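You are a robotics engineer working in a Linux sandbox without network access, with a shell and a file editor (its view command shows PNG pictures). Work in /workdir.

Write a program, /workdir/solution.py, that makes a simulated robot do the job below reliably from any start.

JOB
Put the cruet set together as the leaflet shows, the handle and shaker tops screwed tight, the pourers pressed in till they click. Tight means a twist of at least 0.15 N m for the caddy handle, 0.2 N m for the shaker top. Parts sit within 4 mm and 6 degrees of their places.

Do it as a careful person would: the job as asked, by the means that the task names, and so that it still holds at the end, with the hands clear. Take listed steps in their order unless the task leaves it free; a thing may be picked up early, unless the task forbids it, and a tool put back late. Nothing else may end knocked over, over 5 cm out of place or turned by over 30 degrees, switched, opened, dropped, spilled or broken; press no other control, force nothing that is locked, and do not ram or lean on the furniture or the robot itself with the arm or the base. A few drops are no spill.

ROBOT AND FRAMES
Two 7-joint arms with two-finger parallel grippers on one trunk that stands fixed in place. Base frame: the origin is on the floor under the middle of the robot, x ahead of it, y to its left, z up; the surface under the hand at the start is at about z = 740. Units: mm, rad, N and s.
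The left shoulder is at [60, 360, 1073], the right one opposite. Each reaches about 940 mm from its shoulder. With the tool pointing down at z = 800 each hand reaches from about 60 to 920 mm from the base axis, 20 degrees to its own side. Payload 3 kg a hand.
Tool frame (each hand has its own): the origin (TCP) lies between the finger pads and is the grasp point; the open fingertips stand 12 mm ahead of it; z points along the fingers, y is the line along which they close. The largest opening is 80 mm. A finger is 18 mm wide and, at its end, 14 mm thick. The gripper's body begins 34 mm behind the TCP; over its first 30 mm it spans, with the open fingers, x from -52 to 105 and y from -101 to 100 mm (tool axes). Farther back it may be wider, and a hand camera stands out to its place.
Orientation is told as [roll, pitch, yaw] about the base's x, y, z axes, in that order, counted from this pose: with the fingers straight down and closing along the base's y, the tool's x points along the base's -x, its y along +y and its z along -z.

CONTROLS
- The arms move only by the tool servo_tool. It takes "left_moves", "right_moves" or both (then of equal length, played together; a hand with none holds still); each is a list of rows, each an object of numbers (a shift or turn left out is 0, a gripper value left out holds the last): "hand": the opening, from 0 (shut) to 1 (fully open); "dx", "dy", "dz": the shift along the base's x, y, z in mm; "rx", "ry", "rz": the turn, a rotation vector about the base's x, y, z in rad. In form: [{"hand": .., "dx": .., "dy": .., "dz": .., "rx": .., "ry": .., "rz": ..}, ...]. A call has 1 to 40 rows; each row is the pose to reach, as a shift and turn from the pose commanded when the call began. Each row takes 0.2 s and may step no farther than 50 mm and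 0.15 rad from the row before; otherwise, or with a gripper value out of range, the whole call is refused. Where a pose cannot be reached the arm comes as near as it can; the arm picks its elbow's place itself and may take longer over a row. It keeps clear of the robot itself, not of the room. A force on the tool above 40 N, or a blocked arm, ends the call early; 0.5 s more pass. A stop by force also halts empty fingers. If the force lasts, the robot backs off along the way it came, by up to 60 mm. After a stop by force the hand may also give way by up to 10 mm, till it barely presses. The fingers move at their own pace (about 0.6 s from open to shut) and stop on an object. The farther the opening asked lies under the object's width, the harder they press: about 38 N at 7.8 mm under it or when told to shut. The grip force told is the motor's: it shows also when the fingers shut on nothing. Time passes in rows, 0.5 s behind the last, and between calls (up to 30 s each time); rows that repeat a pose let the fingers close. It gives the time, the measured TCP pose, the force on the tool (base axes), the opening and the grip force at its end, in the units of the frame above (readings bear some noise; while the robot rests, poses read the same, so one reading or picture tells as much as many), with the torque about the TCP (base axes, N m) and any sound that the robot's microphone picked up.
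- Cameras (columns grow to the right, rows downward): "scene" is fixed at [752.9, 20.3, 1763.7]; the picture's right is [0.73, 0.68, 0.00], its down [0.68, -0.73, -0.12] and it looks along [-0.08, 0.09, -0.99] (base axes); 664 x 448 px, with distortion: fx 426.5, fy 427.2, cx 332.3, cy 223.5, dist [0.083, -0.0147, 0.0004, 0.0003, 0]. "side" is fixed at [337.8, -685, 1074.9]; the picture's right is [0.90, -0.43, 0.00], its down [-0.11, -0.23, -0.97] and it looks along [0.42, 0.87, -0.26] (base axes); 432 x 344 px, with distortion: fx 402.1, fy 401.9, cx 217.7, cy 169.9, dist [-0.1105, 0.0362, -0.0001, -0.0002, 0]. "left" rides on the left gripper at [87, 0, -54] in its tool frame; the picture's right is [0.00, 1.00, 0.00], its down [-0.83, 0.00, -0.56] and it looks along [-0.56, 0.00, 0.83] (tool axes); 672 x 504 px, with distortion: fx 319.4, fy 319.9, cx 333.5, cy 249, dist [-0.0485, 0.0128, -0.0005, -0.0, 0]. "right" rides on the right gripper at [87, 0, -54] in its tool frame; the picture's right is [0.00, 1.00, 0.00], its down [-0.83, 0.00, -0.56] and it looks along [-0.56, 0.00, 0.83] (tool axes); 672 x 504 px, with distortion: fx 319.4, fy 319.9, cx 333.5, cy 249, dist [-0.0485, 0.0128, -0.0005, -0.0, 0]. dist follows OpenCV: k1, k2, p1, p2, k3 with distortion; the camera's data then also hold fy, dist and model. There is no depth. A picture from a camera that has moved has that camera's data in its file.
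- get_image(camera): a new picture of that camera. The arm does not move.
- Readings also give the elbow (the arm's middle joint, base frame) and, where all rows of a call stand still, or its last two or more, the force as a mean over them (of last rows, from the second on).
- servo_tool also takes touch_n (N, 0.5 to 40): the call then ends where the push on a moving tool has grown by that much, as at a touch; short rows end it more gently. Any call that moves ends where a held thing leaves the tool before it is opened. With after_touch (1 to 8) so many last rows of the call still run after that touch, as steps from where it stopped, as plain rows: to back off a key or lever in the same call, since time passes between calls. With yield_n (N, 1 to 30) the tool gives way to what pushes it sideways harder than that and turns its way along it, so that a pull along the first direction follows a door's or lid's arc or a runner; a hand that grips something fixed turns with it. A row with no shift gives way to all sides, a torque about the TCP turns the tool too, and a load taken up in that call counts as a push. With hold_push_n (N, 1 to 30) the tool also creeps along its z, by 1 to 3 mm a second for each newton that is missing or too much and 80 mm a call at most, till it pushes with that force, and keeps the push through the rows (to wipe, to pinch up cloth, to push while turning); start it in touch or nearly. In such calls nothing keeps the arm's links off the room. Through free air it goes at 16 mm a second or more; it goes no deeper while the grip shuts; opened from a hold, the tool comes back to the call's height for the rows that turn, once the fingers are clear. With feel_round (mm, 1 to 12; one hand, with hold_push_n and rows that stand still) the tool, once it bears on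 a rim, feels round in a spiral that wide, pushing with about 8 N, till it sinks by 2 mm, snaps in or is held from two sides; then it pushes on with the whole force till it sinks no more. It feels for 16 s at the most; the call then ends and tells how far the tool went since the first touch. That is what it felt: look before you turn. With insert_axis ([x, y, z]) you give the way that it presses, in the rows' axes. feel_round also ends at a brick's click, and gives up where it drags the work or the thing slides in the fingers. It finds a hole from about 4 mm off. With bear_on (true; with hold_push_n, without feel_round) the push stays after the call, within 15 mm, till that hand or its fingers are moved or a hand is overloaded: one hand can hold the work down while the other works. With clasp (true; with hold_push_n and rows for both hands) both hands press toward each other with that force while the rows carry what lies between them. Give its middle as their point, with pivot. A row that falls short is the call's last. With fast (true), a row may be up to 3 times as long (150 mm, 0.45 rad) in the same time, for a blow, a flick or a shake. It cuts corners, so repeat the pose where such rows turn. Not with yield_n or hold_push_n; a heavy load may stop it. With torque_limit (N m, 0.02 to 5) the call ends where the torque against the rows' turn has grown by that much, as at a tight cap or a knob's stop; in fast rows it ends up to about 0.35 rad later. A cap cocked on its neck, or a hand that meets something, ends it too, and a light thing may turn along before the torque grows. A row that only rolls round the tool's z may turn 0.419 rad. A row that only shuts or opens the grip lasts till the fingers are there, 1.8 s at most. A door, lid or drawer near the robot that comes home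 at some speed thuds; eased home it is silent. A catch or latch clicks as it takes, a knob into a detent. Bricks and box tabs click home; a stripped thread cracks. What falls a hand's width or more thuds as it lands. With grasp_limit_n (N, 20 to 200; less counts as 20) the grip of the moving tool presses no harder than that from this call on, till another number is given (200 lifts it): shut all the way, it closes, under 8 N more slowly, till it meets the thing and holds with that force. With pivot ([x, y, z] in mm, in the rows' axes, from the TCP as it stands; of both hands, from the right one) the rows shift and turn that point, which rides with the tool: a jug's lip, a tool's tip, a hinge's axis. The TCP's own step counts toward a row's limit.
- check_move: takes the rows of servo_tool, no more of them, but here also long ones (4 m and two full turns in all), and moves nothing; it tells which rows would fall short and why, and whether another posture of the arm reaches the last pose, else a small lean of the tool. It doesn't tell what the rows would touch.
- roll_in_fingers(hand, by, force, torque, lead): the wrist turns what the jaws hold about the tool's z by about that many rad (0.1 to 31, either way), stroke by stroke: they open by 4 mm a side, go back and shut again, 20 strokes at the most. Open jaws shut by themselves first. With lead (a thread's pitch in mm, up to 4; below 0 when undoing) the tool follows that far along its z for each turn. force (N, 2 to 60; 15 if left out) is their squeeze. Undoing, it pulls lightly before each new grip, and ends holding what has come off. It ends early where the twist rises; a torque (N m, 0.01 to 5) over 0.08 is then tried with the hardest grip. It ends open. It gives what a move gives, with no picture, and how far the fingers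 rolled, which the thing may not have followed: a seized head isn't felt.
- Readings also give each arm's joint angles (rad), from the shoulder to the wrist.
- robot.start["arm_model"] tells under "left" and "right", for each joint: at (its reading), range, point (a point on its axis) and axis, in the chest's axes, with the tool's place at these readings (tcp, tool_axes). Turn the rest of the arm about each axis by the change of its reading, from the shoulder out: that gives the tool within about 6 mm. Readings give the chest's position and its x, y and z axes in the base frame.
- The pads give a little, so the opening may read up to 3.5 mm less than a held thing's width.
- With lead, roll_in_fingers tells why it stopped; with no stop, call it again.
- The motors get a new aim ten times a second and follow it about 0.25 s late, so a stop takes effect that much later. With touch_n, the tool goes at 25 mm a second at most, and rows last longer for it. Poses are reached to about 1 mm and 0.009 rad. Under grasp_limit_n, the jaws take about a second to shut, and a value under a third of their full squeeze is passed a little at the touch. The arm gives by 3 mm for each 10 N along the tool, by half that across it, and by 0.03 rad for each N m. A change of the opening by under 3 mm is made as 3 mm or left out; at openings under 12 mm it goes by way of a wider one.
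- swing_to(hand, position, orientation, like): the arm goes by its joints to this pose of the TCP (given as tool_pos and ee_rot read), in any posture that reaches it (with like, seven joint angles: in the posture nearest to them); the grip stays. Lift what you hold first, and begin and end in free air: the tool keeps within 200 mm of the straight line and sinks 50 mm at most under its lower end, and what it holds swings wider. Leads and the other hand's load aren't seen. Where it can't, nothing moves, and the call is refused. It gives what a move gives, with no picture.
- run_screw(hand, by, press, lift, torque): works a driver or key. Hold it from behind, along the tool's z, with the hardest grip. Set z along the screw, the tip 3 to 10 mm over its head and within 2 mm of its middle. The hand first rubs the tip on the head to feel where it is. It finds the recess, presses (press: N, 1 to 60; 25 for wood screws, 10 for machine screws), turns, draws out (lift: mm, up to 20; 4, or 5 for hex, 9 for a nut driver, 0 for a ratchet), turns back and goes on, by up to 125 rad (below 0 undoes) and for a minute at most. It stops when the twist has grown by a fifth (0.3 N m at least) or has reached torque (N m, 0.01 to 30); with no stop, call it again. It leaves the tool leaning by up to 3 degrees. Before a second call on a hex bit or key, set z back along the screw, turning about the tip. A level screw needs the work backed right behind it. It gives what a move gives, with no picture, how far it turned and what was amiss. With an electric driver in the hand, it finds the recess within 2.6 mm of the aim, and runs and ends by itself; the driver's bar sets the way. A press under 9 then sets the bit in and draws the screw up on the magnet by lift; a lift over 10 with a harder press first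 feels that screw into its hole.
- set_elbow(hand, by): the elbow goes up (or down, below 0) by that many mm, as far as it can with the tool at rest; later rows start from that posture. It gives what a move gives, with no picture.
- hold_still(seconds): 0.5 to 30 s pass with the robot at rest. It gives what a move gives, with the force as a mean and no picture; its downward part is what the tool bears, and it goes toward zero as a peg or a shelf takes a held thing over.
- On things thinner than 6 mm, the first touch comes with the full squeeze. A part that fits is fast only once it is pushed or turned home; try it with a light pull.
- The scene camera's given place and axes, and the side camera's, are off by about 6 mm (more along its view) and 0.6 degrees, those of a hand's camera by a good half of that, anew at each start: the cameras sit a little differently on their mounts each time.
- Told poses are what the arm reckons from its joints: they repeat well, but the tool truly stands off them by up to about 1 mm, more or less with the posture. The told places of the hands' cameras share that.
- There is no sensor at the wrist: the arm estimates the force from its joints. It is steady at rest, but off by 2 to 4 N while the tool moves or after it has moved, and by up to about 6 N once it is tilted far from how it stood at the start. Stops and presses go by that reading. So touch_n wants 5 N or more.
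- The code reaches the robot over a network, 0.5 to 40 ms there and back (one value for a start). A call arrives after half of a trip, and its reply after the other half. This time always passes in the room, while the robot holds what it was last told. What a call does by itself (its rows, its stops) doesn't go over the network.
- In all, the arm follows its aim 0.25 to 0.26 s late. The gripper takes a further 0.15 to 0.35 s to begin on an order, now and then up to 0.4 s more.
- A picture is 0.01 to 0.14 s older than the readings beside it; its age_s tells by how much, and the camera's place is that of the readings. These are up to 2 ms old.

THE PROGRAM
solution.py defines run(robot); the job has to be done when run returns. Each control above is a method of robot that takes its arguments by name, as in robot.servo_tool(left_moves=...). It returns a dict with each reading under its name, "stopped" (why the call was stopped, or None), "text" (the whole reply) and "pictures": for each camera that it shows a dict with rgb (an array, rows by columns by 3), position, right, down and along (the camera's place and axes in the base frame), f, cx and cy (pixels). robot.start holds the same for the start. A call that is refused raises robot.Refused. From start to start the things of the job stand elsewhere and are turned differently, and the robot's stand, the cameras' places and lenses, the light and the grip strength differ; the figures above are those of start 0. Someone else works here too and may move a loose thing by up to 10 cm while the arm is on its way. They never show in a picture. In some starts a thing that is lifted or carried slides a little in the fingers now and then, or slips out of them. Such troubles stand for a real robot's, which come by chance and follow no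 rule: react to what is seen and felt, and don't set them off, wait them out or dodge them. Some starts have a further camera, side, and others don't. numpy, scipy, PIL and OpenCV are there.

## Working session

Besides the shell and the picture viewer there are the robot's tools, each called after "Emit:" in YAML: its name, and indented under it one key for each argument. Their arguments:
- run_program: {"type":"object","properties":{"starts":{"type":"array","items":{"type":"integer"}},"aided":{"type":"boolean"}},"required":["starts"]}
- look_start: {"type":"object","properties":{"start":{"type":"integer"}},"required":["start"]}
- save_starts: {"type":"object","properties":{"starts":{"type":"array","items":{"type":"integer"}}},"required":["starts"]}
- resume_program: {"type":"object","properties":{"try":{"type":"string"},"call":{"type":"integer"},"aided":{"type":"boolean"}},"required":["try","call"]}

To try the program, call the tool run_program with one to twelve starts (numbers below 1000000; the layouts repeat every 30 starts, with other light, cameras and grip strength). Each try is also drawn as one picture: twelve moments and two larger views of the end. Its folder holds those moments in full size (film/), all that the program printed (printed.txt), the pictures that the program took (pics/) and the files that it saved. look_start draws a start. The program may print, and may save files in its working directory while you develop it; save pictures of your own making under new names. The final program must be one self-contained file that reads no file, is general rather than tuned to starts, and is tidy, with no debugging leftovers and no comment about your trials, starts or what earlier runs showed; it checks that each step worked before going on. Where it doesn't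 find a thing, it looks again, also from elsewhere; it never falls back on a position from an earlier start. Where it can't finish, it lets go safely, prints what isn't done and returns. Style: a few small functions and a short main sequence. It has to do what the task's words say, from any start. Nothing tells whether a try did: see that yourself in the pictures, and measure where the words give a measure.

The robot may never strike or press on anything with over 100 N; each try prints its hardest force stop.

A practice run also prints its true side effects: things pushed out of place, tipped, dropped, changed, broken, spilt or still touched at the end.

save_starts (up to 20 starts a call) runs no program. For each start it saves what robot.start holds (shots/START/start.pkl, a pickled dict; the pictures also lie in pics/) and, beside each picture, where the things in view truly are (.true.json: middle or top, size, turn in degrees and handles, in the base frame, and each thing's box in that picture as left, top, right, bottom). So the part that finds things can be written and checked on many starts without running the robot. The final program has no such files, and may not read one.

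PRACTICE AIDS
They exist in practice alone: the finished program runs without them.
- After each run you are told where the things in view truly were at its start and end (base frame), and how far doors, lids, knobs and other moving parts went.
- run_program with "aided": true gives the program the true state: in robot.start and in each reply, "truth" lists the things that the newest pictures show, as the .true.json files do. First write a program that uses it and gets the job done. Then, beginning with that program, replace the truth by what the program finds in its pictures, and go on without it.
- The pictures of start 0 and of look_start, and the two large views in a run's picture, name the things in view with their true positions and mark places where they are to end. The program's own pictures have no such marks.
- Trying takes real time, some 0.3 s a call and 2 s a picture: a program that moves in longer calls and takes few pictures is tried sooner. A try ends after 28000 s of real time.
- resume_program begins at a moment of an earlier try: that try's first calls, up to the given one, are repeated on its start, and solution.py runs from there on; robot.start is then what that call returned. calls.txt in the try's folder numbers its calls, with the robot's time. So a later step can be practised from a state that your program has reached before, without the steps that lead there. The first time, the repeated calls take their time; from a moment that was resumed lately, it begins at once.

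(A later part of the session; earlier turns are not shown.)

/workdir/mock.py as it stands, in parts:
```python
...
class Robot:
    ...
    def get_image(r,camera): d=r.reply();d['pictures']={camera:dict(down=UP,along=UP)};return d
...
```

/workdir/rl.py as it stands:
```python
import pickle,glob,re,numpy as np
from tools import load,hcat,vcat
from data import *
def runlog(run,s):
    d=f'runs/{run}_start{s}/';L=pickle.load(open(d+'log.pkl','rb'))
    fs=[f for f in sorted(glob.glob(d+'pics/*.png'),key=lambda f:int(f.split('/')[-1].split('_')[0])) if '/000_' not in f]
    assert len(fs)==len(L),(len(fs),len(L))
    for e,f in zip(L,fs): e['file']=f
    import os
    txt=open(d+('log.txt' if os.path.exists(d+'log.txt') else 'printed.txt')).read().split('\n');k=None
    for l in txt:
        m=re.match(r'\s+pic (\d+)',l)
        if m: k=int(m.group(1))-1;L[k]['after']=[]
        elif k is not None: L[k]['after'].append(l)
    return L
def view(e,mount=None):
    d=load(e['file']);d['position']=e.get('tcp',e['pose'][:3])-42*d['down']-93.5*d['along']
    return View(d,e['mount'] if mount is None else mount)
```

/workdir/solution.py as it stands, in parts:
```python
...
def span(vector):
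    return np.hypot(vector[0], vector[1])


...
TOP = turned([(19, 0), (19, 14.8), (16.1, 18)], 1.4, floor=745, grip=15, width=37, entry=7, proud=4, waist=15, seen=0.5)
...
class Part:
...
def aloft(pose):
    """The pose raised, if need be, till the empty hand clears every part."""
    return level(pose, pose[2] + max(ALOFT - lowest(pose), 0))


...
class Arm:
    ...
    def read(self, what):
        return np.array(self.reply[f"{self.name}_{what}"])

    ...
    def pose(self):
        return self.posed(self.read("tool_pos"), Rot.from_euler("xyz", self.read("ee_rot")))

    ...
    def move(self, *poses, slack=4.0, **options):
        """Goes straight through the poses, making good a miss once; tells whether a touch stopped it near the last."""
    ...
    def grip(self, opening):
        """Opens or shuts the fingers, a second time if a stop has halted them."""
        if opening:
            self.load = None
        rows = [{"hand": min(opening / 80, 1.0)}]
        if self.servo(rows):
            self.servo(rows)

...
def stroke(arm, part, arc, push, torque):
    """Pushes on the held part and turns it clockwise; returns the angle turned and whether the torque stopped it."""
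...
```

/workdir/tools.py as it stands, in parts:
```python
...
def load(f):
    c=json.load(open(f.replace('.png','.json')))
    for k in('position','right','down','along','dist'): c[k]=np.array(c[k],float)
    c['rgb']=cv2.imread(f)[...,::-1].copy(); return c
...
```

Emit:
run_program:
  starts: [543,549,551,552,560,561,562,563,564,565,566,568]

```text
start 543: the program ran to its end; ended at 1420 s after 902 calls; force stops 0; side effects: none; picture: runs/043_start543/film.png
truly, at the start (base frame, mm): caddy base middle [556.0, -14.0, 774.0], turned 53.0 degrees; gallery plate middle [600.0, 257.0, 759.0], turned -94.0 degrees; oil bottle middle [717.0, -224.0, 806.0], turned 89.0 degrees; vinegar bottle middle [715.0, -324.0, 806.0], turned 89.0 degrees; shaker jar middle [642.0, -222.0, 790.0], turned 89.0 degrees; shaker jar middle [640.0, -322.0, 790.0], turned 89.0 degrees; caddy handle middle [700.0, 143.0, 804.0], turned 86.0 degrees; pourer middle [711.0, 295.0, 775.0], turned 86.0 degrees; pourer middle [706.0, 220.0, 775.0], turned 86.0 degrees; shaker top middle [571.0, -220.0, 754.0], turned 89.0 degrees; shaker top middle [569.0, -320.0, 754.0], turned 89.0 degrees; grey caddy tray middle [623.0, 231.0, 750.0], turned -94.0 degrees; grey bottle tray middle [643.0, -272.0, 747.0], turned -91.0 degrees; cruet leaflet middle [891.0, -18.0, 873.0], turned -87.0 degrees
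truly, at the end (base frame, mm): caddy base middle [395.0, -1.0, 774.0], turned 47.0 degrees; gallery plate middle [395.0, 0.0, 794.0], turned -42.0 degrees; oil bottle middle [392.0, 54.0, 817.0], turned 145.0 degrees; vinegar bottle middle [397.0, -55.0, 817.0], turned 20.0 degrees; shaker jar middle [450.0, 3.0, 801.0], turned -3.0 degrees; shaker jar middle [339.0, -3.0, 801.0], turned 173.0 degrees; caddy handle middle [395.0, -1.0, 857.0], turned 90.0 degrees; pourer middle [397.0, -55.0, 892.0], turned 49.0 degrees; pourer middle [392.0, 54.0, 892.0], turned 24.0 degrees; shaker top middle [450.0, 3.0, 844.0], turned 177.0 degrees; shaker top middle [339.0, -3.0, 844.0], turned -6.0 degrees; grey bottle tray middle [643.0, -272.0, 747.0], turned -91.0 degrees; grey caddy tray middle [623.0, 231.0, 750.0], turned -94.0 degrees
The cruet set is assembled.

start 549: the program ran to its end; ended at 1471 s after 914 calls; force stops 0; side effects: none; picture: runs/043_start549/film.png
truly, at the start (base frame, mm): caddy base middle [657.0, 97.0, 774.0], turned 156.0 degrees; gallery plate middle [659.0, 357.0, 759.0], turned -87.0 degrees; oil bottle middle [767.0, -137.0, 806.0], turned 86.0 degrees; vinegar bottle middle [760.0, -236.0, 806.0], turned 86.0 degrees; shaker jar middle [692.0, -131.0, 790.0], turned 86.0 degrees; shaker jar middle [685.0, -231.0, 790.0], turned 86.0 degrees; caddy handle middle [771.0, 256.0, 804.0], turned 93.0 degrees; pourer middle [764.0, 408.0, 775.0], turned 93.0 degrees; pourer middle [768.0, 333.0, 775.0], turned 93.0 degrees; shaker top middle [621.0, -126.0, 754.0], turned 86.0 degrees; shaker top middle [614.0, -226.0, 754.0], turned 86.0 degrees; grey bottle tray middle [691.0, -181.0, 747.0], turned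 -94.0 degrees; grey caddy tray middle [685.0, 334.0, 750.0], turned -87.0 degrees; cruet leaflet middle [950.0, 89.0, 873.0], turned -92.0 degrees; tea towel middle [840.0, -449.0, 763.0], its own corners [[973.0, -362.0, 762.0], [956.0, -446.0, 741.0], [743.0, -486.0, 741.0], [863.0, -422.0, 785.0]], 24% lying open
truly, at the end (base frame, mm): caddy base middle [436.0, -1.0, 774.0], turned 123.0 degrees; gallery plate middle [437.0, -1.0, 794.0], turned -56.0 degrees; oil bottle middle [448.0, 53.0, 817.0], turned 132.0 degrees; vinegar bottle middle [426.0, -56.0, 817.0], turned -41.0 degrees; shaker jar middle [491.0, -11.0, 801.0], turned -23.0 degrees; shaker jar middle [382.0, 10.0, 801.0], turned 155.0 degrees; caddy handle middle [436.0, -1.0, 857.0], turned 109.0 degrees; pourer middle [426.0, -56.0, 892.0], turned 137.0 degrees; pourer middle [448.0, 53.0, 892.0], turned 152.0 degrees; shaker top middle [491.0, -11.0, 844.0], turned 158.0 degrees; shaker top middle [382.0, 10.0, 844.0], turned -21.0 degrees; grey caddy tray middle [685.0, 334.0, 750.0], turned -87.0 degrees
The cruet set is assembled.

start 551: the program ran to its end; ended at 1428 s after 901 calls; force stops 0; side effects: none; picture: runs/043_start551/film.png
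truly, at the start (base frame, mm): caddy base middle [718.0, 99.0, 774.0], turned 171.0 degrees; gallery plate middle [746.0, 433.0, 759.0], turned -86.0 degrees; oil bottle middle [852.0, -74.0, 806.0], turned 98.0 degrees; vinegar bottle middle [867.0, -172.0, 806.0], turned 98.0 degrees; shaker jar middle [778.0, -84.0, 790.0], turned 98.0 degrees; shaker jar middle [792.0, -183.0, 790.0], turned 98.0 degrees; caddy handle middle [860.0, 333.0, 804.0], turned 94.0 degrees; pourer middle [851.0, 484.0, 775.0], turned 94.0 degrees; pourer middle [856.0, 410.0, 775.0], turned 94.0 degrees; shaker top middle [708.0, -95.0, 754.0], turned 98.0 degrees; shaker top middle [722.0, -194.0, 754.0], turned 98.0 degrees; grey bottle tray middle [787.0, -134.0, 747.0], turned -82.0 degrees; grey caddy tray middle [773.0, 409.0, 750.0], turned -86.0 degrees
truly, at the end (base frame, mm): caddy base middle [535.0, 2.0, 774.0], turned 132.0 degrees; gallery plate middle [536.0, 1.0, 794.0], turned -48.0 degrees; oil bottle middle [537.0, 56.0, 817.0], turned 53.0 degrees; vinegar bottle middle [533.0, -54.0, 817.0], turned 133.0 degrees; shaker jar middle [591.0, 0.0, 801.0], turned -13.0 degrees; shaker jar middle [480.0, 5.0, 801.0], turned -167.0 degrees; caddy handle middle [535.0, 2.0, 857.0], turned 113.0 degrees; pourer middle [533.0, -54.0, 892.0], turned 130.0 degrees; pourer middle [537.0, 56.0, 892.0], turned 25.0 degrees; shaker top middle [591.0, 0.0, 844.0], turned 167.0 degrees; shaker top middle [480.0, 5.0, 844.0], turned 13.0 degrees
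The cruet set is assembled.

start 552: the program ran to its end; ended at 1432 s after 903 calls; force stops 0; side effects: none; picture: runs/043_start552/film.png
truly, at the start (base frame, mm): caddy base middle [720.0, 114.0, 774.0], turned -54.0 degrees; gallery plate middle [710.0, 390.0, 759.0], turned -90.0 degrees; oil bottle middle [813.0, -80.0, 806.0], turned 90.0 degrees; vinegar bottle middle [814.0, -180.0, 806.0], turned 90.0 degrees; shaker jar middle [738.0, -80.0, 790.0], turned 90.0 degrees; shaker jar middle [739.0, -180.0, 790.0], turned 90.0 degrees; caddy handle middle [817.0, 283.0, 804.0], turned 90.0 degrees; pourer middle [818.0, 435.0, 775.0], turned 90.0 degrees; pourer middle [818.0, 360.0, 775.0], turned 90.0 degrees; shaker top middle [667.0, -81.0, 754.0], turned 90.0 degrees; shaker top middle [668.0, -181.0, 754.0], turned 90.0 degrees; grey bottle tray middle [740.0, -130.0, 747.0], turned -90.0 degrees; tea towel middle [890.0, -399.0, 763.0], its own corners [[1023.0, -312.0, 762.0], [1006.0, -396.0, 741.0], [793.0, -436.0, 741.0], [913.0, -372.0, 785.0]], 24% lying open; grey caddy tray middle [735.0, 365.0, 750.0], turned -90.0 degrees
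truly, at the end (base frame, mm): caddy base middle [493.0, 1.0, 774.0], turned -34.0 degrees; gallery plate middle [492.0, 1.0, 794.0], turned -34.0 degrees; oil bottle middle [481.0, 55.0, 817.0], turned 56.0 degrees; vinegar bottle middle [502.0, -54.0, 817.0], turned 44.0 degrees; shaker jar middle [546.0, 12.0, 801.0], turned 2.0 degrees; shaker jar middle [437.0, -9.0, 801.0], turned -179.0 degrees; caddy handle middle [493.0, 1.0, 857.0], turned 119.0 degrees; pourer middle [502.0, -54.0, 892.0], turned 56.0 degrees; pourer middle [481.0, 55.0, 892.0], turned 33.0 degrees; shaker top middle [546.0, 12.0, 844.0], turned -179.0 degrees; shaker top middle [437.0, -9.0, 844.0], turned 4.0 degrees
The cruet set is assembled.

start 560: the program ran to its end; ended at 1472 s after 922 calls; force stops 0; side effects: none; picture: runs/043_start560/film.png
truly, at the start (base frame, mm): caddy base middle [669.0, 89.0, 774.0], turned 166.0 degrees; gallery plate middle [703.0, 374.0, 759.0], turned -85.0 degrees; oil bottle middle [808.0, -105.0, 806.0], turned 90.0 degrees; vinegar bottle middle [808.0, -205.0, 806.0], turned 90.0 degrees; shaker jar middle [733.0, -105.0, 790.0], turned 90.0 degrees; shaker jar middle [733.0, -205.0, 790.0], turned 90.0 degrees; caddy handle middle [819.0, 276.0, 804.0], turned 95.0 degrees; pourer middle [807.0, 428.0, 775.0], turned 95.0 degrees; pourer middle [814.0, 353.0, 775.0], turned 95.0 degrees; shaker top middle [662.0, -105.0, 754.0], turned 90.0 degrees; shaker top middle [662.0, -205.0, 754.0], turned 90.0 degrees; grey bottle tray middle [735.0, -155.0, 747.0], turned -90.0 degrees; grey caddy tray middle [730.0, 351.0, 750.0], turned -85.0 degrees
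truly, at the end (base frame, mm): caddy base middle [482.0, 2.0, 774.0], turned 128.0 degrees; gallery plate middle [482.0, 2.0, 794.0], turned -52.0 degrees; oil bottle middle [488.0, 56.0, 817.0], turned 147.0 degrees; vinegar bottle middle [476.0, -53.0, 817.0], turned 30.0 degrees; shaker jar middle [537.0, -4.0, 801.0], turned -28.0 degrees; shaker jar middle [427.0, 9.0, 801.0], turned 148.0 degrees; caddy handle middle [482.0, 2.0, 857.0], turned 115.0 degrees; pourer middle [476.0, -53.0, 892.0], turned 131.0 degrees; pourer middle [488.0, 56.0, 892.0], turned 157.0 degrees; shaker top middle [537.0, -4.0, 844.0], turned 168.0 degrees; shaker top middle [427.0, 9.0, 844.0], turned -44.0 degrees
The cruet set is assembled.

start 561: the program ran to its end; ended at 1422 s after 892 calls; force stops 1, the hardest at 40 N; side effects: none; picture: runs/043_start561/film.png
truly, at the start (base frame, mm): caddy base middle [756.0, 79.0, 774.0], turned -78.0 degrees; gallery plate middle [698.0, 354.0, 759.0], turned -86.0 degrees; oil bottle middle [801.0, -111.0, 806.0], turned 91.0 degrees; vinegar bottle middle [804.0, -211.0, 806.0], turned 91.0 degrees; shaker jar middle [726.0, -113.0, 790.0], turned 91.0 degrees; shaker jar middle [729.0, -213.0, 790.0], turned 91.0 degrees; caddy handle middle [812.0, 254.0, 804.0], turned 94.0 degrees; pourer middle [803.0, 406.0, 775.0], turned 94.0 degrees; pourer middle [808.0, 331.0, 775.0], turned 94.0 degrees; shaker top middle [655.0, -115.0, 754.0], turned 91.0 degrees; shaker top middle [658.0, -215.0, 754.0], turned 91.0 degrees; grey caddy tray middle [725.0, 331.0, 750.0], turned -86.0 degrees; grey bottle tray middle [729.0, -163.0, 747.0], turned -89.0 degrees
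truly, at the end (base frame, mm): caddy base middle [480.0, 2.0, 774.0], turned -44.0 degrees; gallery plate middle [480.0, 2.0, 794.0], turned -44.0 degrees; oil bottle middle [479.0, 58.0, 817.0], turned 149.0 degrees; vinegar bottle middle [480.0, -53.0, 817.0], turned 35.0 degrees; shaker jar middle [535.0, 4.0, 801.0], turned 17.0 degrees; shaker jar middle [424.0, 3.0, 801.0], turned -161.0 degrees; caddy handle middle [480.0, 2.0, 857.0], turned 110.0 degrees; pourer middle [480.0, -53.0, 892.0], turned 49.0 degrees; pourer middle [479.0, 58.0, 892.0], turned 83.0 degrees; shaker top middle [535.0, 4.0, 844.0], turned -163.0 degrees; shaker top middle [424.0, 3.0, 844.0], turned 19.0 degrees
The cruet set is assembled.

start 562: the program ran to its end; ended at 1415 s after 900 calls; force stops 0; side effects: none; picture: runs/043_start562/film.png
truly, at the start (base frame, mm): caddy base middle [707.0, -26.0, 774.0], turned -140.0 degrees; gallery plate middle [662.0, 281.0, 759.0], turned -87.0 degrees; oil bottle middle [763.0, -235.0, 806.0], turned 95.0 degrees; vinegar bottle middle [772.0, -334.0, 806.0], turned 95.0 degrees; shaker jar middle [688.0, -242.0, 790.0], turned 95.0 degrees; shaker jar middle [698.0, -341.0, 790.0], turned 95.0 degrees; caddy handle middle [774.0, 180.0, 804.0], turned 93.0 degrees; pourer middle [767.0, 332.0, 775.0], turned 93.0 degrees; pourer middle [771.0, 257.0, 775.0], turned 93.0 degrees; shaker top middle [618.0, -248.0, 754.0], turned 95.0 degrees; shaker top middle [627.0, -348.0, 754.0], turned 95.0 degrees; grey bottle tray middle [695.0, -291.0, 747.0], turned -85.0 degrees; grey caddy tray middle [688.0, 258.0, 750.0], turned -87.0 degrees; tea towel middle [840.0, -549.0, 763.0], its own corners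 [[973.0, -462.0, 762.0], [956.0, -546.0, 741.0], [743.0, -586.0, 741.0], [863.0, -522.0, 785.0]], 24% lying open
truly, at the end (base frame, mm): caddy base middle [449.0, -6.0, 774.0], turned -135.0 degrees; gallery plate middle [448.0, -7.0, 794.0], turned -45.0 degrees; oil bottle middle [447.0, 48.0, 817.0], turned 153.0 degrees; vinegar bottle middle [448.0, -62.0, 817.0], turned 39.0 degrees; shaker jar middle [504.0, -5.0, 801.0], turned -9.0 degrees; shaker jar middle [393.0, -7.0, 801.0], turned 167.0 degrees; caddy handle middle [449.0, -6.0, 857.0], turned 97.0 degrees; pourer middle [449.0, -62.0, 892.0], turned 59.0 degrees; pourer middle [447.0, 48.0, 892.0], turned 71.0 degrees; shaker top middle [504.0, -5.0, 844.0], turned 171.0 degrees; shaker top middle [393.0, -7.0, 844.0], turned -14.0 degrees; grey bottle tray middle [695.0, -291.0, 747.0], turned -85.0 degrees
The cruet set is assembled.

start 563: the program ran to its end; ended at 1486 s after 934 calls; force stops 1, the hardest at 40 N; side effects: none; picture: runs/043_start563/film.png
truly, at the start (base frame, mm): caddy base middle [625.0, 72.0, 774.0], turned -152.0 degrees; gallery plate middle [659.0, 340.0, 759.0], turned -92.0 degrees; oil bottle middle [752.0, -170.0, 806.0], turned 90.0 degrees; vinegar bottle middle [753.0, -270.0, 806.0], turned 90.0 degrees; shaker jar middle [677.0, -170.0, 790.0], turned 90.0 degrees; shaker jar middle [678.0, -270.0, 790.0], turned 90.0 degrees; caddy handle middle [763.0, 229.0, 804.0], turned 88.0 degrees; pourer middle [769.0, 381.0, 775.0], turned 88.0 degrees; pourer middle [766.0, 306.0, 775.0], turned 88.0 degrees; shaker top middle [606.0, -171.0, 754.0], turned 90.0 degrees; shaker top middle [607.0, -271.0, 754.0],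 turned 90.0 degrees; grey bottle tray middle [680.0, -220.0, 747.0], turned -90.0 degrees
truly, at the end (base frame, mm): caddy base middle [435.0, 0.0, 774.0], turned -129.0 degrees; gallery plate middle [435.0, -1.0, 794.0], turned -39.0 degrees; oil bottle middle [429.0, 55.0, 817.0], turned 158.0 degrees; vinegar bottle middle [440.0, -55.0, 817.0], turned 43.0 degrees; shaker jar middle [490.0, 6.0, 801.0], turned 24.0 degrees; shaker jar middle [380.0, -7.0, 801.0], turned 178.0 degrees; caddy handle middle [435.0, 0.0, 857.0], turned 98.0 degrees; pourer middle [440.0, -55.0, 892.0], turned 48.0 degrees; pourer middle [429.0, 55.0, 892.0], turned 25.0 degrees; shaker top middle [490.0, 6.0, 844.0], turned -157.0 degrees; shaker top middle [380.0, -7.0, 844.0], turned -2.0 degrees; grey caddy tray middle [683.0, 314.0, 750.0], turned -92.0 degrees
Trouble: the vinegar bottle slipped in the fingers
The cruet set is assembled.

start 564: the program ran to its end; ended at 1452 s after 924 calls; force stops 0; side effects: none; picture: runs/043_start564/film.png
truly, at the start (base frame, mm): caddy base middle [673.0, -58.0, 774.0], turned 103.0 degrees; gallery plate middle [710.0, 190.0, 759.0], turned -90.0 degrees; oil bottle middle [821.0, -279.0, 806.0], turned 82.0 degrees; vinegar bottle middle [808.0, -378.0, 806.0], turned 82.0 degrees; shaker jar middle [747.0, -269.0, 790.0], turned 82.0 degrees; shaker jar middle [734.0, -368.0, 790.0], turned 82.0 degrees; caddy handle middle [817.0, 83.0, 804.0], turned 90.0 degrees; pourer middle [818.0, 235.0, 775.0], turned 90.0 degrees; pourer middle [818.0, 160.0, 775.0], turned 90.0 degrees; shaker top middle [677.0, -259.0, 754.0], turned 82.0 degrees; shaker top middle [663.0, -358.0, 754.0],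 turned 82.0 degrees; grey caddy tray middle [735.0, 165.0, 750.0], turned -90.0 degrees
truly, at the end (base frame, mm): caddy base middle [499.0, -1.0, 774.0], turned 132.0 degrees; gallery plate middle [499.0, -2.0, 794.0], turned -49.0 degrees; oil bottle middle [502.0, 53.0, 817.0], turned 137.0 degrees; vinegar bottle middle [495.0, -57.0, 817.0], turned 16.0 degrees; shaker jar middle [554.0, -5.0, 801.0], turned -2.0 degrees; shaker jar middle [443.0, 3.0, 801.0], turned 173.0 degrees; caddy handle middle [499.0, -1.0, 857.0], turned 104.0 degrees; pourer middle [495.0, -57.0, 892.0], turned 140.0 degrees; pourer middle [502.0, 53.0, 892.0], turned 90.0 degrees; shaker top middle [554.0, -5.0, 844.0], turned 178.0 degrees; shaker top middle [443.0, 3.0, 844.0], turned -9.0 degrees
Trouble: the vinegar bottle slipped in the fingers
The cruet set is assembled.

start 565: the program ran to its end; ended at 1461 s after 914 calls; force stops 0; side effects: none; picture: runs/043_start565/film.png
truly, at the start (base frame, mm): caddy base middle [642.0, 63.0, 774.0], turned -69.0 degrees; gallery plate middle [651.0, 356.0, 759.0], turned -82.0 degrees; oil bottle middle [773.0, -130.0, 806.0], turned 92.0 degrees; vinegar bottle middle [776.0, -230.0, 806.0], turned 92.0 degrees; shaker jar middle [698.0, -132.0, 790.0], turned 92.0 degrees; shaker jar middle [701.0, -232.0, 790.0], turned 92.0 degrees; caddy handle middle [772.0, 266.0, 804.0], turned 98.0 degrees; pourer middle [751.0, 416.0, 775.0], turned 98.0 degrees; pourer middle [762.0, 342.0, 775.0], turned 98.0 degrees; shaker top middle [627.0, -134.0, 754.0], turned 92.0 degrees; shaker top middle [630.0, -234.0, 754.0], turned 92.0 degrees; grey bottle tray middle [701.0, -182.0, 747.0],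 turned -88.0 degrees; tea towel middle [840.0, -449.0, 763.0], its own corners [[973.0, -362.0, 762.0], [956.0, -446.0, 741.0], [743.0, -486.0, 741.0], [863.0, -422.0, 785.0]], 24% lying open
truly, at the end (base frame, mm): caddy base middle [449.0, 1.0, 774.0], turned -49.0 degrees; gallery plate middle [448.0, 1.0, 794.0], turned -49.0 degrees; oil bottle middle [452.0, 57.0, 817.0], turned 152.0 degrees; vinegar bottle middle [443.0, -54.0, 817.0], turned 37.0 degrees; shaker jar middle [503.0, -2.0, 801.0], turned 12.0 degrees; shaker jar middle [393.0, 6.0, 801.0], turned 178.0 degrees; caddy handle middle [449.0, 1.0, 857.0], turned 115.0 degrees; pourer middle [443.0, -54.0, 892.0], turned 133.0 degrees; pourer middle [451.0, 57.0, 892.0], turned 156.0 degrees; shaker top middle [503.0, -2.0, 844.0], turned -168.0 degrees; shaker top middle [393.0, 6.0, 844.0], turned -13.0 degrees; grey caddy tray middle [679.0, 335.0, 750.0], turned -82.0 degrees
The cruet set is assembled.

start 566: the program ran to its end; ended at 1417 s after 891 calls; force stops 0; side effects: none; picture: runs/043_start566/film.png
truly, at the start (base frame, mm): caddy base middle [623.0, 73.0, 774.0], turned -83.0 degrees; gallery plate middle [612.0, 357.0, 759.0], turned -90.0 degrees; oil bottle middle [716.0, -132.0, 806.0], turned 88.0 degrees; vinegar bottle middle [713.0, -232.0, 806.0], turned 88.0 degrees; shaker jar middle [641.0, -129.0, 790.0], turned 88.0 degrees; shaker jar middle [638.0, -229.0, 790.0], turned 88.0 degrees; caddy handle middle [719.0, 249.0, 804.0], turned 90.0 degrees; pourer middle [720.0, 401.0, 775.0], turned 90.0 degrees; pourer middle [720.0, 326.0, 775.0], turned 90.0 degrees; shaker top middle [570.0, -127.0, 754.0], turned 88.0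 degrees; shaker top middle [567.0, -227.0, 754.0], turned 88.0 degrees; grey caddy tray middle [637.0, 332.0, 750.0], turned -90.0 degrees; grey bottle tray middle [642.0, -179.0, 747.0], turned -92.0 degrees
truly, at the end (base frame, mm): caddy base middle [393.0, -1.0, 774.0], turned -136.0 degrees; gallery plate middle [393.0, -1.0, 794.0], turned -46.0 degrees; oil bottle middle [393.0, 55.0, 817.0], turned 145.0 degrees; vinegar bottle middle [391.0, -57.0, 817.0], turned 31.0 degrees; shaker jar middle [447.0, -2.0, 801.0], turned 13.0 degrees; shaker jar middle [337.0, -1.0, 801.0], turned -166.0 degrees; caddy handle middle [393.0, -1.0, 857.0], turned 102.0 degrees; pourer middle [392.0, -57.0, 892.0], turned 124.0 degrees; pourer middle [393.0, 55.0, 892.0], turned 21.0 degrees; shaker top middle [447.0, -2.0, 844.0], turned -167.0 degrees; shaker top middle [337.0, -1.0, 844.0], turned 14.0 degrees; grey caddy tray middle [637.0, 332.0, 750.0], turned -90.0 degrees
The cruet set is assembled.

start 568: the program ran to its end; ended at 1479 s after 924 calls; force stops 2, the hardest at 40 N; side effects: none; picture: runs/043_start568/film.png
truly, at the start (base frame, mm): caddy base middle [541.0, 11.0, 774.0], turned -4.0 degrees; gallery plate middle [613.0, 322.0, 759.0], turned -98.0 degrees; oil bottle middle [709.0, -173.0, 806.0], turned 89.0 degrees; vinegar bottle middle [707.0, -273.0, 806.0], turned 89.0 degrees; shaker jar middle [634.0, -172.0, 790.0], turned 89.0 degrees; shaker jar middle [632.0, -272.0, 790.0], turned 89.0 degrees; caddy handle middle [705.0, 201.0, 804.0], turned 82.0 degrees; pourer middle [726.0, 352.0, 775.0], turned 82.0 degrees; pourer middle [716.0, 277.0, 775.0], turned 82.0 degrees; shaker top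 middle [563.0, -170.0, 754.0], turned 89.0 degrees; shaker top middle [561.0, -270.0, 754.0], turned 89.0 degrees; grey bottle tray middle [635.0, -222.0, 747.0], turned -91.0 degrees; grey caddy tray middle [635.0, 294.0, 750.0], turned -98.0 degrees; cruet leaflet middle [901.0, 39.0, 873.0], turned -91.0 degrees; tea towel middle [790.0, -499.0, 763.0], its own corners [[923.0, -412.0, 762.0], [906.0, -496.0, 741.0], [693.0, -536.0, 741.0], [814.0, -472.0, 785.0]], 24% lying open
truly, at the end (base frame, mm): caddy base middle [386.0, 5.0, 774.0], turned -43.0 degrees; gallery plate middle [386.0, 6.0, 794.0], turned -45.0 degrees; oil bottle middle [387.0, 61.0, 817.0], turned 146.0 degrees; vinegar bottle middle [385.0, -49.0, 817.0], turned 31.0 degrees; shaker jar middle [442.0, 6.0, 801.0], turned -14.0 degrees; shaker jar middle [330.0, 7.0, 801.0], turned 145.0 degrees; caddy handle middle [386.0, 5.0, 857.0], turned 94.0 degrees; pourer middle [385.0, -50.0, 892.0], turned 35.0 degrees; pourer middle [387.0, 61.0, 892.0], turned 12.0 degrees; shaker top middle [442.0, 5.0, 844.0], turned 147.0 degrees; shaker top middle [330.0, 7.0, 844.0], turned -23.0 degrees; grey caddy tray middle [634.0, 294.0, 750.0], turned -98.0 degrees; grey bottle tray middle [635.0, -222.0, 747.0], turned -91.0 degrees
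Trouble: the top of the first jar is not where it was
The cruet set is assembled.
```

```bash
cd /workdir; cat > t31.py <<'E'
import numpy as np, json, glob
# end truth of run 043: base, plate, oil, vinegar, jar1, jar2, handle, pourer(vinegar), pourer(oil), top1, top2
E={
543:[(395,-1,774,47),(395,0,794,-42),(392,54,817,145),(397,-55,817,20),(450,3,801,-3),(339,-3,801,173),(395,-1,857,90),(397,-55,892,49),(392,54,892,24),(450,3,844,177),(339,-3,844,-6)],
549:[(436,-1,774,123),(437,-1,794,-56),(448,53,817,132),(426,-56,817,-41),(491,-11,801,-23),(382,10,801,155),(436,-1,857,109),(426,-56,892,137),(448,53,892,152),(491,-11,844,158),(382,10,844,-21)],
551:[(535,2,774,132),(536,1,794,-48),(537,56,817,53),(533,-54,817,133),(591,0,801,-13),(480,5,801,-167),(535,2,857,113),(533,-54,892,130),(537,56,892,25),(591,0,844,167),(480,5,844,13)],
552:[(493,1,774,-34),(492,1,794,-34),(481,55,817,56),(502,-54,817,44),(546,12,801,2),(437,-9,801,-179),(493,1,857,119),(502,-54,892,56),(481,55,892,33),(546,12,844,-179),(437,-9,844,4)],
560:[(482,2,774,128),(482,2,794,-52),(488,56,817,147),(476,-53,817,30),(537,-4,801,-28),(427,9,801,148),(482,2,857,115),(476,-53,892,131),(488,56,892,157),(537,-4,844,168),(427,9,844,-44)],
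561:[(480,2,774,-44),(480,2,794,-44),(479,58,817,149),(480,-53,817,35),(535,4,801,17),(424,3,801,-161),(480,2,857,110),(480,-53,892,49),(479,58,892,83),(535,4,844,-163),(424,3,844,19)],
562:[(449,-6,774,-135),(448,-7,794,-45),(447,48,817,153),(448,-62,817,39),(504,-5,801,-9),(393,-7,801,167),(449,-6,857,97),(449,-62,892,59),(447,48,892,71),(504,-5,844,171),(393,-7,844,-14)],
563:[(435,0,774,-129),(435,-1,794,-39),(429,55,817,158),(440,-55,817,43),(490,6,801,24),(380,-7,801,178),(435,0,857,98),(440,-55,892,48),(429,55,892,25),(490,6,844,-157),(380,-7,844,-2)],
564:[(499,-1,774,132),(499,-2,794,-49),(502,53,817,137),(495,-57,817,16),(554,-5,801,-2),(443,3,801,173),(499,-1,857,104),(495,-57,892,140),(502,53,892,90),(554,-5,844,178),(443,3,844,-9)],
565:[(449,1,774,-49),(448,1,794,-49),(452,57,817,152),(443,-54,817,37),(503,-2,801,12),(393,6,801,178),(449,1,857,115),(443,-54,892,133),(451,57,892,156),(503,-2,844,-168),(393,6,844,-13)],
566:[(393,-1,774,-136),(393,-1,794,-46),(393,55,817,145),(391,-57,817,31),(447,-2,801,13),(337,-1,801,-166),(393,-1,857,102),(392,-57,892,124),(393,55,892,21),(447,-2,844,-167),(337,-1,844,14)],
568:[(386,5,774,-43),(386,6,794,-45),(387,61,817,146),(385,-49,817,31),(442,6,801,-14),(330,7,801,145),(386,5,857,94),(385,-50,892,35),(387,61,892,12),(442,5,844,147),(330,7,844,-23)],
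}
wrap=lambda a,p:(a+p/2)%p-p/2
def picks(s):
    out=[]
    for f in sorted(glob.glob(f'runs/043_start{s}/pics/*_right.json'),key=lambda f:int(f.split('/')[-1].split('_')[0])):
        j=json.load(open(f)); t=np.array(j['position'])+42*np.array(j['down'])+93.5*np.array(j['along'])
        if t[1]<-60 and (abs(t[2]-820)<4 or abs(t[2]-760)<4):
            out.append(('jar' if t[2]>800 else 'top',round(np.degrees(np.arctan2(j['right'][1],j['right'][0]))-90,1),t[:2].round().astype(int).tolist()))
    return out
for s,v in E.items():
    v=np.array(v,float);b,p=v[0],v[1]
    a=np.radians(p[3]);R=np.array([[np.cos(a),-np.sin(a),0],[np.sin(a),np.cos(a),0],[0,0,1]])
    want=[(0,0,0),(0,0,20),(-39,39,43),(39,-39,43),(39,39,27),(-39,-39,27),(0,0,83),(39,-39,118),(-39,39,118),(39,39,70),(-39,-39,70)]
    err=np.linalg.norm(v[:,:3]-(b[:3]+np.array(want)@R.T),axis=1)
    print(s,'worst offset %.1f mm'%err.max(),'plate-base %+d deg'%wrap(p[3]-b[3],90),
          'top-jar minus 180:',wrap(v[9,3]-v[4,3]-180,360),wrap(v[10,3]-v[5,3]-180,360),'| picks',[(k,y) for k,y,_ in picks(s)])
    if s in (560,568): print('     ',picks(s))
E
python3 t31.py; grep -hv -E "servo_tool$|get_image$" runs/043_start56{1,3,8}/calls.txt | head; cat runs/043_start568/printed.txt
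```

```text
543 worst offset 1.4 mm plate-base +1 deg top-jar minus 180: 0.0 1.0 | picks [('jar', np.float64(0.1)), ('jar', np.float64(-0.2)), ('top', np.float64(-0.1)), ('top', np.float64(-0.3))]
549 worst offset 1.5 mm plate-base +1 deg top-jar minus 180: 1.0 4.0 | picks [('jar', np.float64(0.0)), ('jar', np.float64(-0.1)), ('top', np.float64(0.1)), ('top', np.float64(0.4))]
551 worst offset 1.4 mm plate-base +0 deg top-jar minus 180: 0.0 0.0 | picks [('jar', np.float64(0.3)), ('jar', np.float64(0.1)), ('top', np.float64(-0.1)), ('top', np.float64(-0.1))]
552 worst offset 1.9 mm plate-base +0 deg top-jar minus 180: -1.0 3.0 | picks [('jar', np.float64(-0.1)), ('jar', np.float64(-0.1)), ('top', np.float64(0.1)), ('top', np.float64(-0.1))]
560 worst offset 1.0 mm plate-base +0 deg top-jar minus 180: 16.0 -12.0 | picks [('jar', np.float64(0.2)), ('jar', np.float64(0.5)), ('top', np.float64(0.1)), ('top', np.float64(0.3))]
      [('jar', np.float64(0.2), [734, -106]), ('jar', np.float64(0.5), [734, -206]), ('top', np.float64(0.1), [664, -106]), ('top', np.float64(0.3), [663, -207])]
561 worst offset 2.1 mm plate-base +0 deg top-jar minus 180: 0.0 0.0 | picks [('jar', np.float64(-0.2)), ('jar', np.float64(0.0)), ('top', np.float64(-0.4)), ('top', np.float64(0.4))]
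562 worst offset 2.3 mm plate-base +0 deg top-jar minus 180: 0.0 -1.0 | picks [('jar', np.float64(0.3)), ('jar', np.float64(0.3)), ('top', np.float64(-0.1)), ('top', np.float64(0.1))]
563 worst offset 1.2 mm plate-base +0 deg top-jar minus 180: -1.0 0.0 | picks [('jar', np.float64(-0.2)), ('jar', np.float64(-0.0)), ('top', np.float64(-0.0)), ('top', np.float64(-0.3))]
564 worst offset 1.3 mm plate-base -1 deg top-jar minus 180: 0.0 -2.0 | picks [('jar', np.float64(-0.2)), ('jar', np.float64(0.2)), ('top', np.float64(-0.2)), ('top', np.float64(-0.3))]
565 worst offset 2.2 mm plate-base +0 deg top-jar minus 180: 0.0 -11.0 | picks [('jar', np.float64(-0.3)), ('jar', np.float64(0.4)), ('top', np.float64(-0.1)), ('top', np.float64(-0.2))]
566 worst offset 1.3 mm plate-base +0 deg top-jar minus 180: 0.0 0.0 | picks [('jar', np.float64(0.1)), ('jar', np.float64(-0.0)), ('top', np.float64(0.1)), ('top', np.float64(-0.1))]
568 worst offset 2.2 mm plate-base -2 deg top-jar minus 180: -19.0 12.0 | picks [('jar', np.float64(0.2)), ('jar', np.float64(0.4)), ('top', np.float64(23.0)), ('top', np.float64(0.1))]
      [('jar', np.float64(0.2), [636, -171]), ('jar', np.float64(0.4), [634, -270]), ('top', np.float64(23.0), [588, -216]), ('top', np.float64(0.1), [564, -269])]
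768 1212.1 s swing_to
398 686.3 s swing_to
Trouble: the top of the first jar is not where it was
The cruet set is assembled.
```

View /workdir/runs/043_start568/film.png

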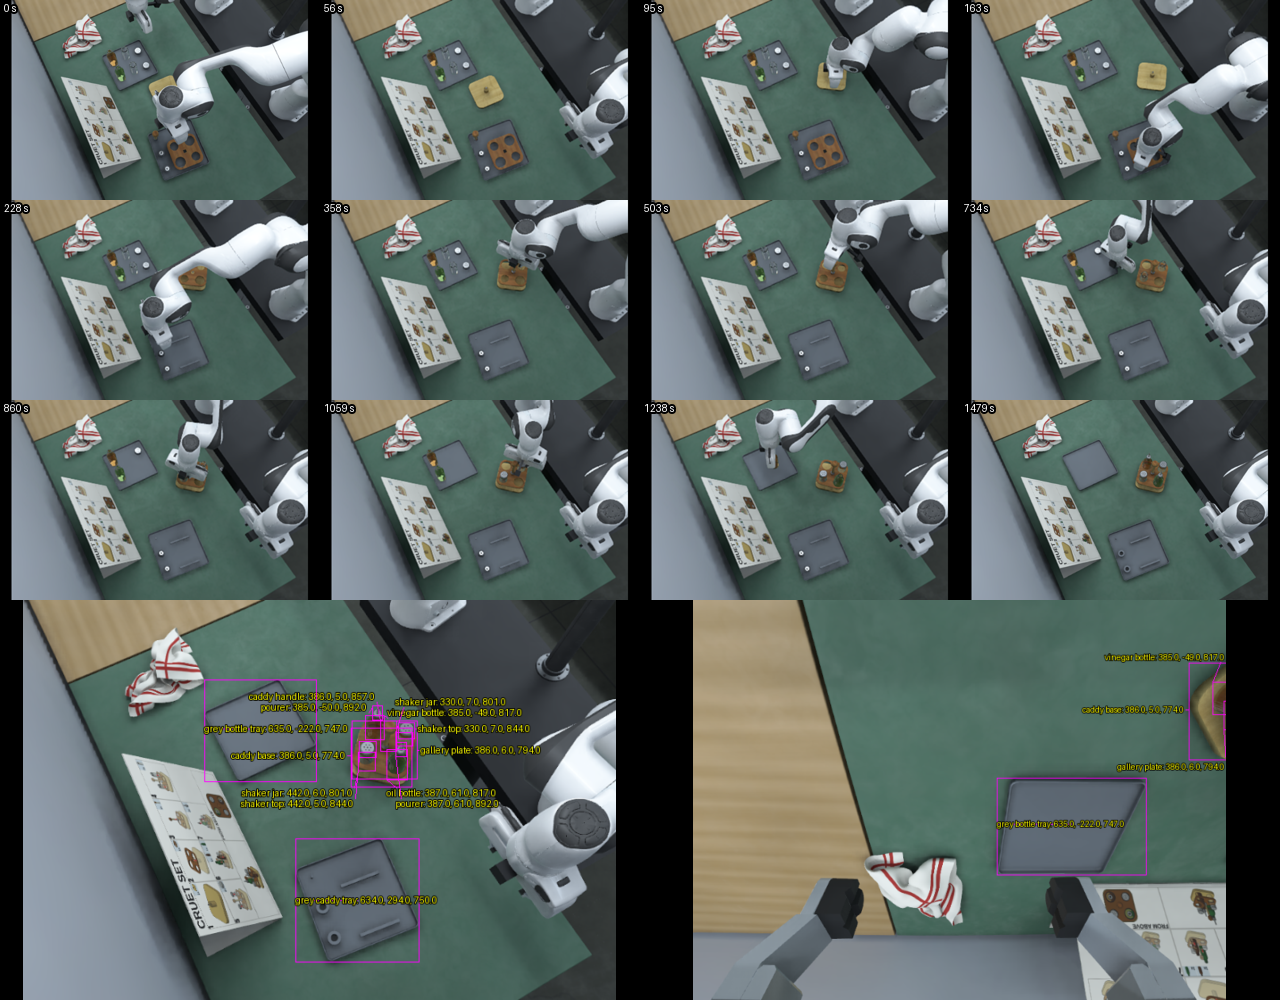

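```bash
cd /workdir; cat > t32.py <<'E'
import sys, json, glob, numpy as np
run, lo, hi = sys.argv[1], float(sys.argv[2]), float(sys.argv[3])
calls=[l.split() for l in open(f'runs/{run}/calls.txt')]
pics=[f for f in sorted(glob.glob(f'runs/{run}/pics/*.json'),key=lambda f:int(f.split('/')[-1].split('_')[0])) if '/000_' not in f and 'true' not in f]
gi=[c for c in calls if c[3]=='get_image']
print(len(gi),len(pics))
for c,f in zip(gi,pics):
    if lo<=float(c[1])<=hi:
        j=json.load(open(f)); t=np.array(j['position'])+42*np.array(j['down'])+93.5*np.array(j['along'])
        print('call',c[0],c[1],f.split('/')[-1],t.round(1),'yaw %.0f'%(np.degrees(np.arctan2(j['right'][1],j['right'][0]))-90))
E
python3 t32.py 043_start560 660 1160; cat x1.py; cat t12.py
```

```text
177 177
call 395 679.0 442_right.json [426.5   5.4 879. ] yaw -155
call 405 699.3 453_right.json [482.6  -1.1 964. ] yaw -39
call 407 702.7 455_right.json [ 4.821e+02 -1.000e-01  9.644e+02] yaw 52
call 409 706.5 457_right.json [ 4.819e+02 -5.000e-01  9.649e+02] yaw -40
call 411 709.9 459_right.json [ 4.820e+02 -4.000e-01  9.643e+02] yaw 52
call 413 712.5 461_right.json [ 598.2 -106.6  953.5] yaw 0
call 415 714.7 463_right.json [ 617.1 -152.1  953. ] yaw 46
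call 419 719.8 467_right.json [ 662.8 -107.2  944.6] yaw -0
call 421 726.8 470_right.json [ 663.6 -106.3  790.2] yaw 0
call 423 729.5 472_right.json [ 663.5 -106.3  758.9] yaw 0
call 437 747.4 486_right.json [536.9  -6.1 867. ] yaw 26
call 446 759.6 495_right.json [537.4  -5.6 850.9] yaw 26
call 452 768.8 502_right.json [537.1  -5.8 850.6] yaw 26
call 459 779.7 509_right.json [536.7  -6.9 849.4] yaw 26
call 465 788.6 515_right.json [535.8  -6.7 851.2] yaw 26
call 472 799.2 522_right.json [536.9  -6.7 850.5] yaw 26
call 479 808.8 530_right.json [536.9  -5.7 851.8] yaw 25
call 485 818.3 536_right.json [537.1  -5.8 849.3] yaw 26
call 491 827.3 542_right.json [536.8  -5.4 851.4] yaw 26
call 498 836.9 549_right.json [538.2  -5.7 851.4] yaw 26
call 504 845.0 555_right.json [539.2  -5.2 850.3] yaw 26
call 511 852.4 563_right.json [539.1  -4.3 850.3] yaw 26
call 519 862.0 571_right.json [537.7  -5.2 848.1] yaw 26
call 527 872.4 579_right.json [538.6  -4.4 849.4] yaw 26
call 535 881.7 587_right.json [538.4  -5.2 849.1] yaw 26
call 544 894.1 597_right.json [481.8  -1.1 964.4] yaw -40
call 546 897.6 599_right.json [4.824e+02 4.000e-01 9.640e+02] yaw 52
call 548 901.3 601_right.json [482.4  -1.  964.7] yaw -40
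call 550 904.8 603_right.json [482.3   1.4 964.3] yaw 52
call 552 907.7 605_right.json [ 598.7 -197.8  953.5] yaw -8
call 554 910.0 607_right.json [ 611.9 -245.7  953.7] yaw 37
call 558 914.3 611_right.json [ 663.  -206.3  944.5] yaw -0
call 560 921.4 613_right.json [ 662.4 -206.5  789.8] yaw 0
call 562 924.0 615_right.json [ 663.4 -206.6  759.5] yaw 0
call 589 961.9 643_right.json [426.7   6.3 874.5] yaw -155
call 598 974.8 652_right.json [427.2   6.6 850.8] yaw -155
call 605 984.9 659_right.json [427.8   5.2 850.7] yaw -155
call 612 994.9 667_right.json [426.7   6.2 851.4] yaw -155
call 618 1004.2 673_right.json [426.7   6.5 850.9] yaw -155
call 624 1013.4 679_right.json [426.3   7.  850.9] yaw -155
call 631 1023.3 686_right.json [427.2   7.  851.2] yaw -155
call 637 1033.4 692_right.json [427.3   6.8 850.8] yaw -155
call 644 1044.7 700_right.json [426.9   6.2 851. ] yaw -155
call 650 1053.0 706_right.json [427.3   6.  851. ] yaw -155
call 658 1063.1 714_right.json [427.5   5.6 849.4] yaw -155
call 665 1070.7 721_right.json [427.5   6.8 850.5] yaw -155
call 671 1076.9 727_right.json [428.2   6.7 850.3] yaw -155
call 678 1085.8 734_right.json [429.1   6.8 850.9] yaw -155
call 686 1095.6 742_right.json [427.7   6.7 850.8] yaw -155
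call 693 1104.5 750_right.json [427.7   7.6 851.1] yaw -155
call 703 1122.0 760_right.json [4.828e+02 3.000e-01 9.644e+02] yaw -39
call 705 1125.4 762_right.json [4.822e+02 5.000e-01 9.645e+02] yaw 52
call 707 1129.1 764_right.json [4.832e+02 4.000e-01 9.650e+02] yaw -40
call 709 1132.6 766_right.json [483.    1.2 964.1] yaw 52
call 711 1135.4 768_right.json [ 743.6 -102.1  953.7] yaw -4
call 713 1137.7 770_right.json [ 760.6 -149.   953.7] yaw 42
call 717 1142.0 774_right.json [ 809.1 -107.   945.1] yaw 0
call 719 1144.9 776_right.json [ 808.8 -106.3  894. ] yaw -0
call 721 1147.5 778_right.json [ 808.9 -106.3  862.1] yaw 0


def run(robot):
    arm = Arm(robot, "right")
    def state():
        t = robot.get_image(camera="right")["truth"]
        near = lambda n: min((x for x in t if x["name"] == n), key=lambda x: span(np.array(x["centre"]) - arm.pose[:3]))
        top, jar = near("shaker top"), near("shaker jar")
        return top, jar, (top["yaw"] - jar["yaw"]) % 360 - 180
    top, jar, rel = state()
    print("start", arm.pose.round(2), top["centre"], "rel", rel)
    home = arm.over(np.array([429.7, 6.3, 851.5]), np.radians(-154))
    if span(arm.pose - home) > 5:
        return print("not over the top")
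    arm.grip(52)
    def rows(arc):
        return [{"rz": -float(a)} for a in [0] * 4 + list(np.linspace(0, arc, int(arc / 0.14) + 2)[1:])]
    def cycle(push, limit, look=True):
        arm.grip(50); arm.move(home); arm.grip(0)
        angle, stopped = stroke(arm, Part("t", TOP, place=np.zeros(3)), 0.5, push, limit)
        out = f"push {push} limit {limit} angle {np.degrees(angle):.0f} stopped {stopped}"
        if look:
            arm.grip(50); top, jar, rel = state()
            home[:2] += 0.5 * (np.array(top["centre"][:2]) + (-0.3, -0.7) - home[:2])
            out += f" jar {jar['yaw']} rel {rel} {top['centre']}"
        print(out)
    arm.grip(50)
    for limit in (0.1, 0.15, 0.2, 0.25, 0.3):
        hits = 0
        for _ in range(8):
            arm.move(home)
            hits += "torque" in (arm.servo(rows(0.5), torque_limit=limit) or "")
        print("free air limit", limit, "stops of 8:", hits)
    for k in range(6):
        for limit in (0.3, 0.35, 0.4, 0.45, 0.5, 0.6):
            cycle(22, limit, look=limit in (0.4, 0.6))
    for push in (26, 26, 28, 28):
        cycle(push, 0.9)
    arm.grip(55); arm.move(aloft(arm.pose))
from rl import *
import sys
run=sys.argv[1]
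for s in sys.argv[2:]:
    L=runlog(run,s);cur=None;out=''
    for e in L:
        if cur and e['truth']:
            nm,host=('caddy handle','caddy base') if cur=='handle' else ('shaker top','shaker jar')
            T=[t for t in e['truth'] if t['name']==nm and t['centre'][2]>830]
            p=[q for q in e['parts'] if q[0]==cur][0][1]
            if T:
                t=min(T,key=lambda t:span(np.array(t['centre'])-p));H=[h for h in e['truth'] if h['name']==host and span(np.array(h['centre'])-t['centre'])<5]
                if H:
                    rel=t['yaw']-H[0]['yaw']
                    if prev is None: tot=0
                    else: tot+=(prev[0]-rel+60)%360-60
                    if prev is None or rel!=prev[0] or pend: out+=f" {pend}{tot:.0f}({0 if prev is None else (prev[1]-H[0]['yaw']+180)%360-180:.0f})"
                    prev=(rel,H[0]['yaw']);pend=''
        for l in e['after']:
            if l.startswith('====='):
                n=' '.join(l.split()[1:-1]);cur=n if n[:3] in('top','han') else None;prev=None;pend=''
                if cur: out+=f'\n{s} {cur[:18]}:'
            if 'stroke' in l: pend=f'[{l.split()[2]}N {np.degrees(float(l.split()[3])):.0f}]'
    print(out,end='')
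```

```bash
cd /workdir; cat > x4.py <<'E'


def run(robot):
    arm = Arm(robot, "right")
    home = arm.pose.copy()
    def state():
        t = robot.get_image(camera="right")["truth"]
        near = lambda n: min((x for x in t if x["name"] == n), key=lambda x: span(np.array(x["centre"]) - arm.pose[:3]))
        top, jar = near("shaker top"), near("shaker jar")
        return top, jar, (top["yaw"] - jar["yaw"]) % 360 - 180
    top, jar, rel = state()
    bias = home[:2] - np.array(top["centre"][:2])
    print("start", arm.pose.round(2), top, jar, "rel", rel, "width", arm.read("gripper_width"))
    if span(bias) > 5:
        return print("not over the top")
    home[2] = 851.0
    def cycle(push, limit):
        arm.grip(50); arm.move(home); arm.grip(0)
        force = float(arm.read("finger_force"))
        angle, stopped = stroke(arm, Part("t", TOP, place=np.zeros(3)), 0.5, push, limit)
        arm.grip(50); top, jar, rel = state()
        home[:2] += 0.6 * (np.array(top["centre"][:2]) + bias - home[:2])
        print(f"push {push} limit {limit} grip {force:.0f} angle {np.degrees(angle):.0f} stopped {stopped} jar {jar['yaw']} rel {rel} {top['centre']}")
    for push, limit in [(26, 0.9)] + [(26, l) for l in (0.3, 0.35, 0.4, 0.45, 0.5) * 2] + [(26, 0.9)] * 3 + [(30, 0.9)] * 4:
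        cycle(push, limit)
    arm.grip(55); arm.move(aloft(arm.pose))
E
cat old/final_v10.py x4.py > solution.py; python3 -c "import solution"
```

```text
(no output)
```

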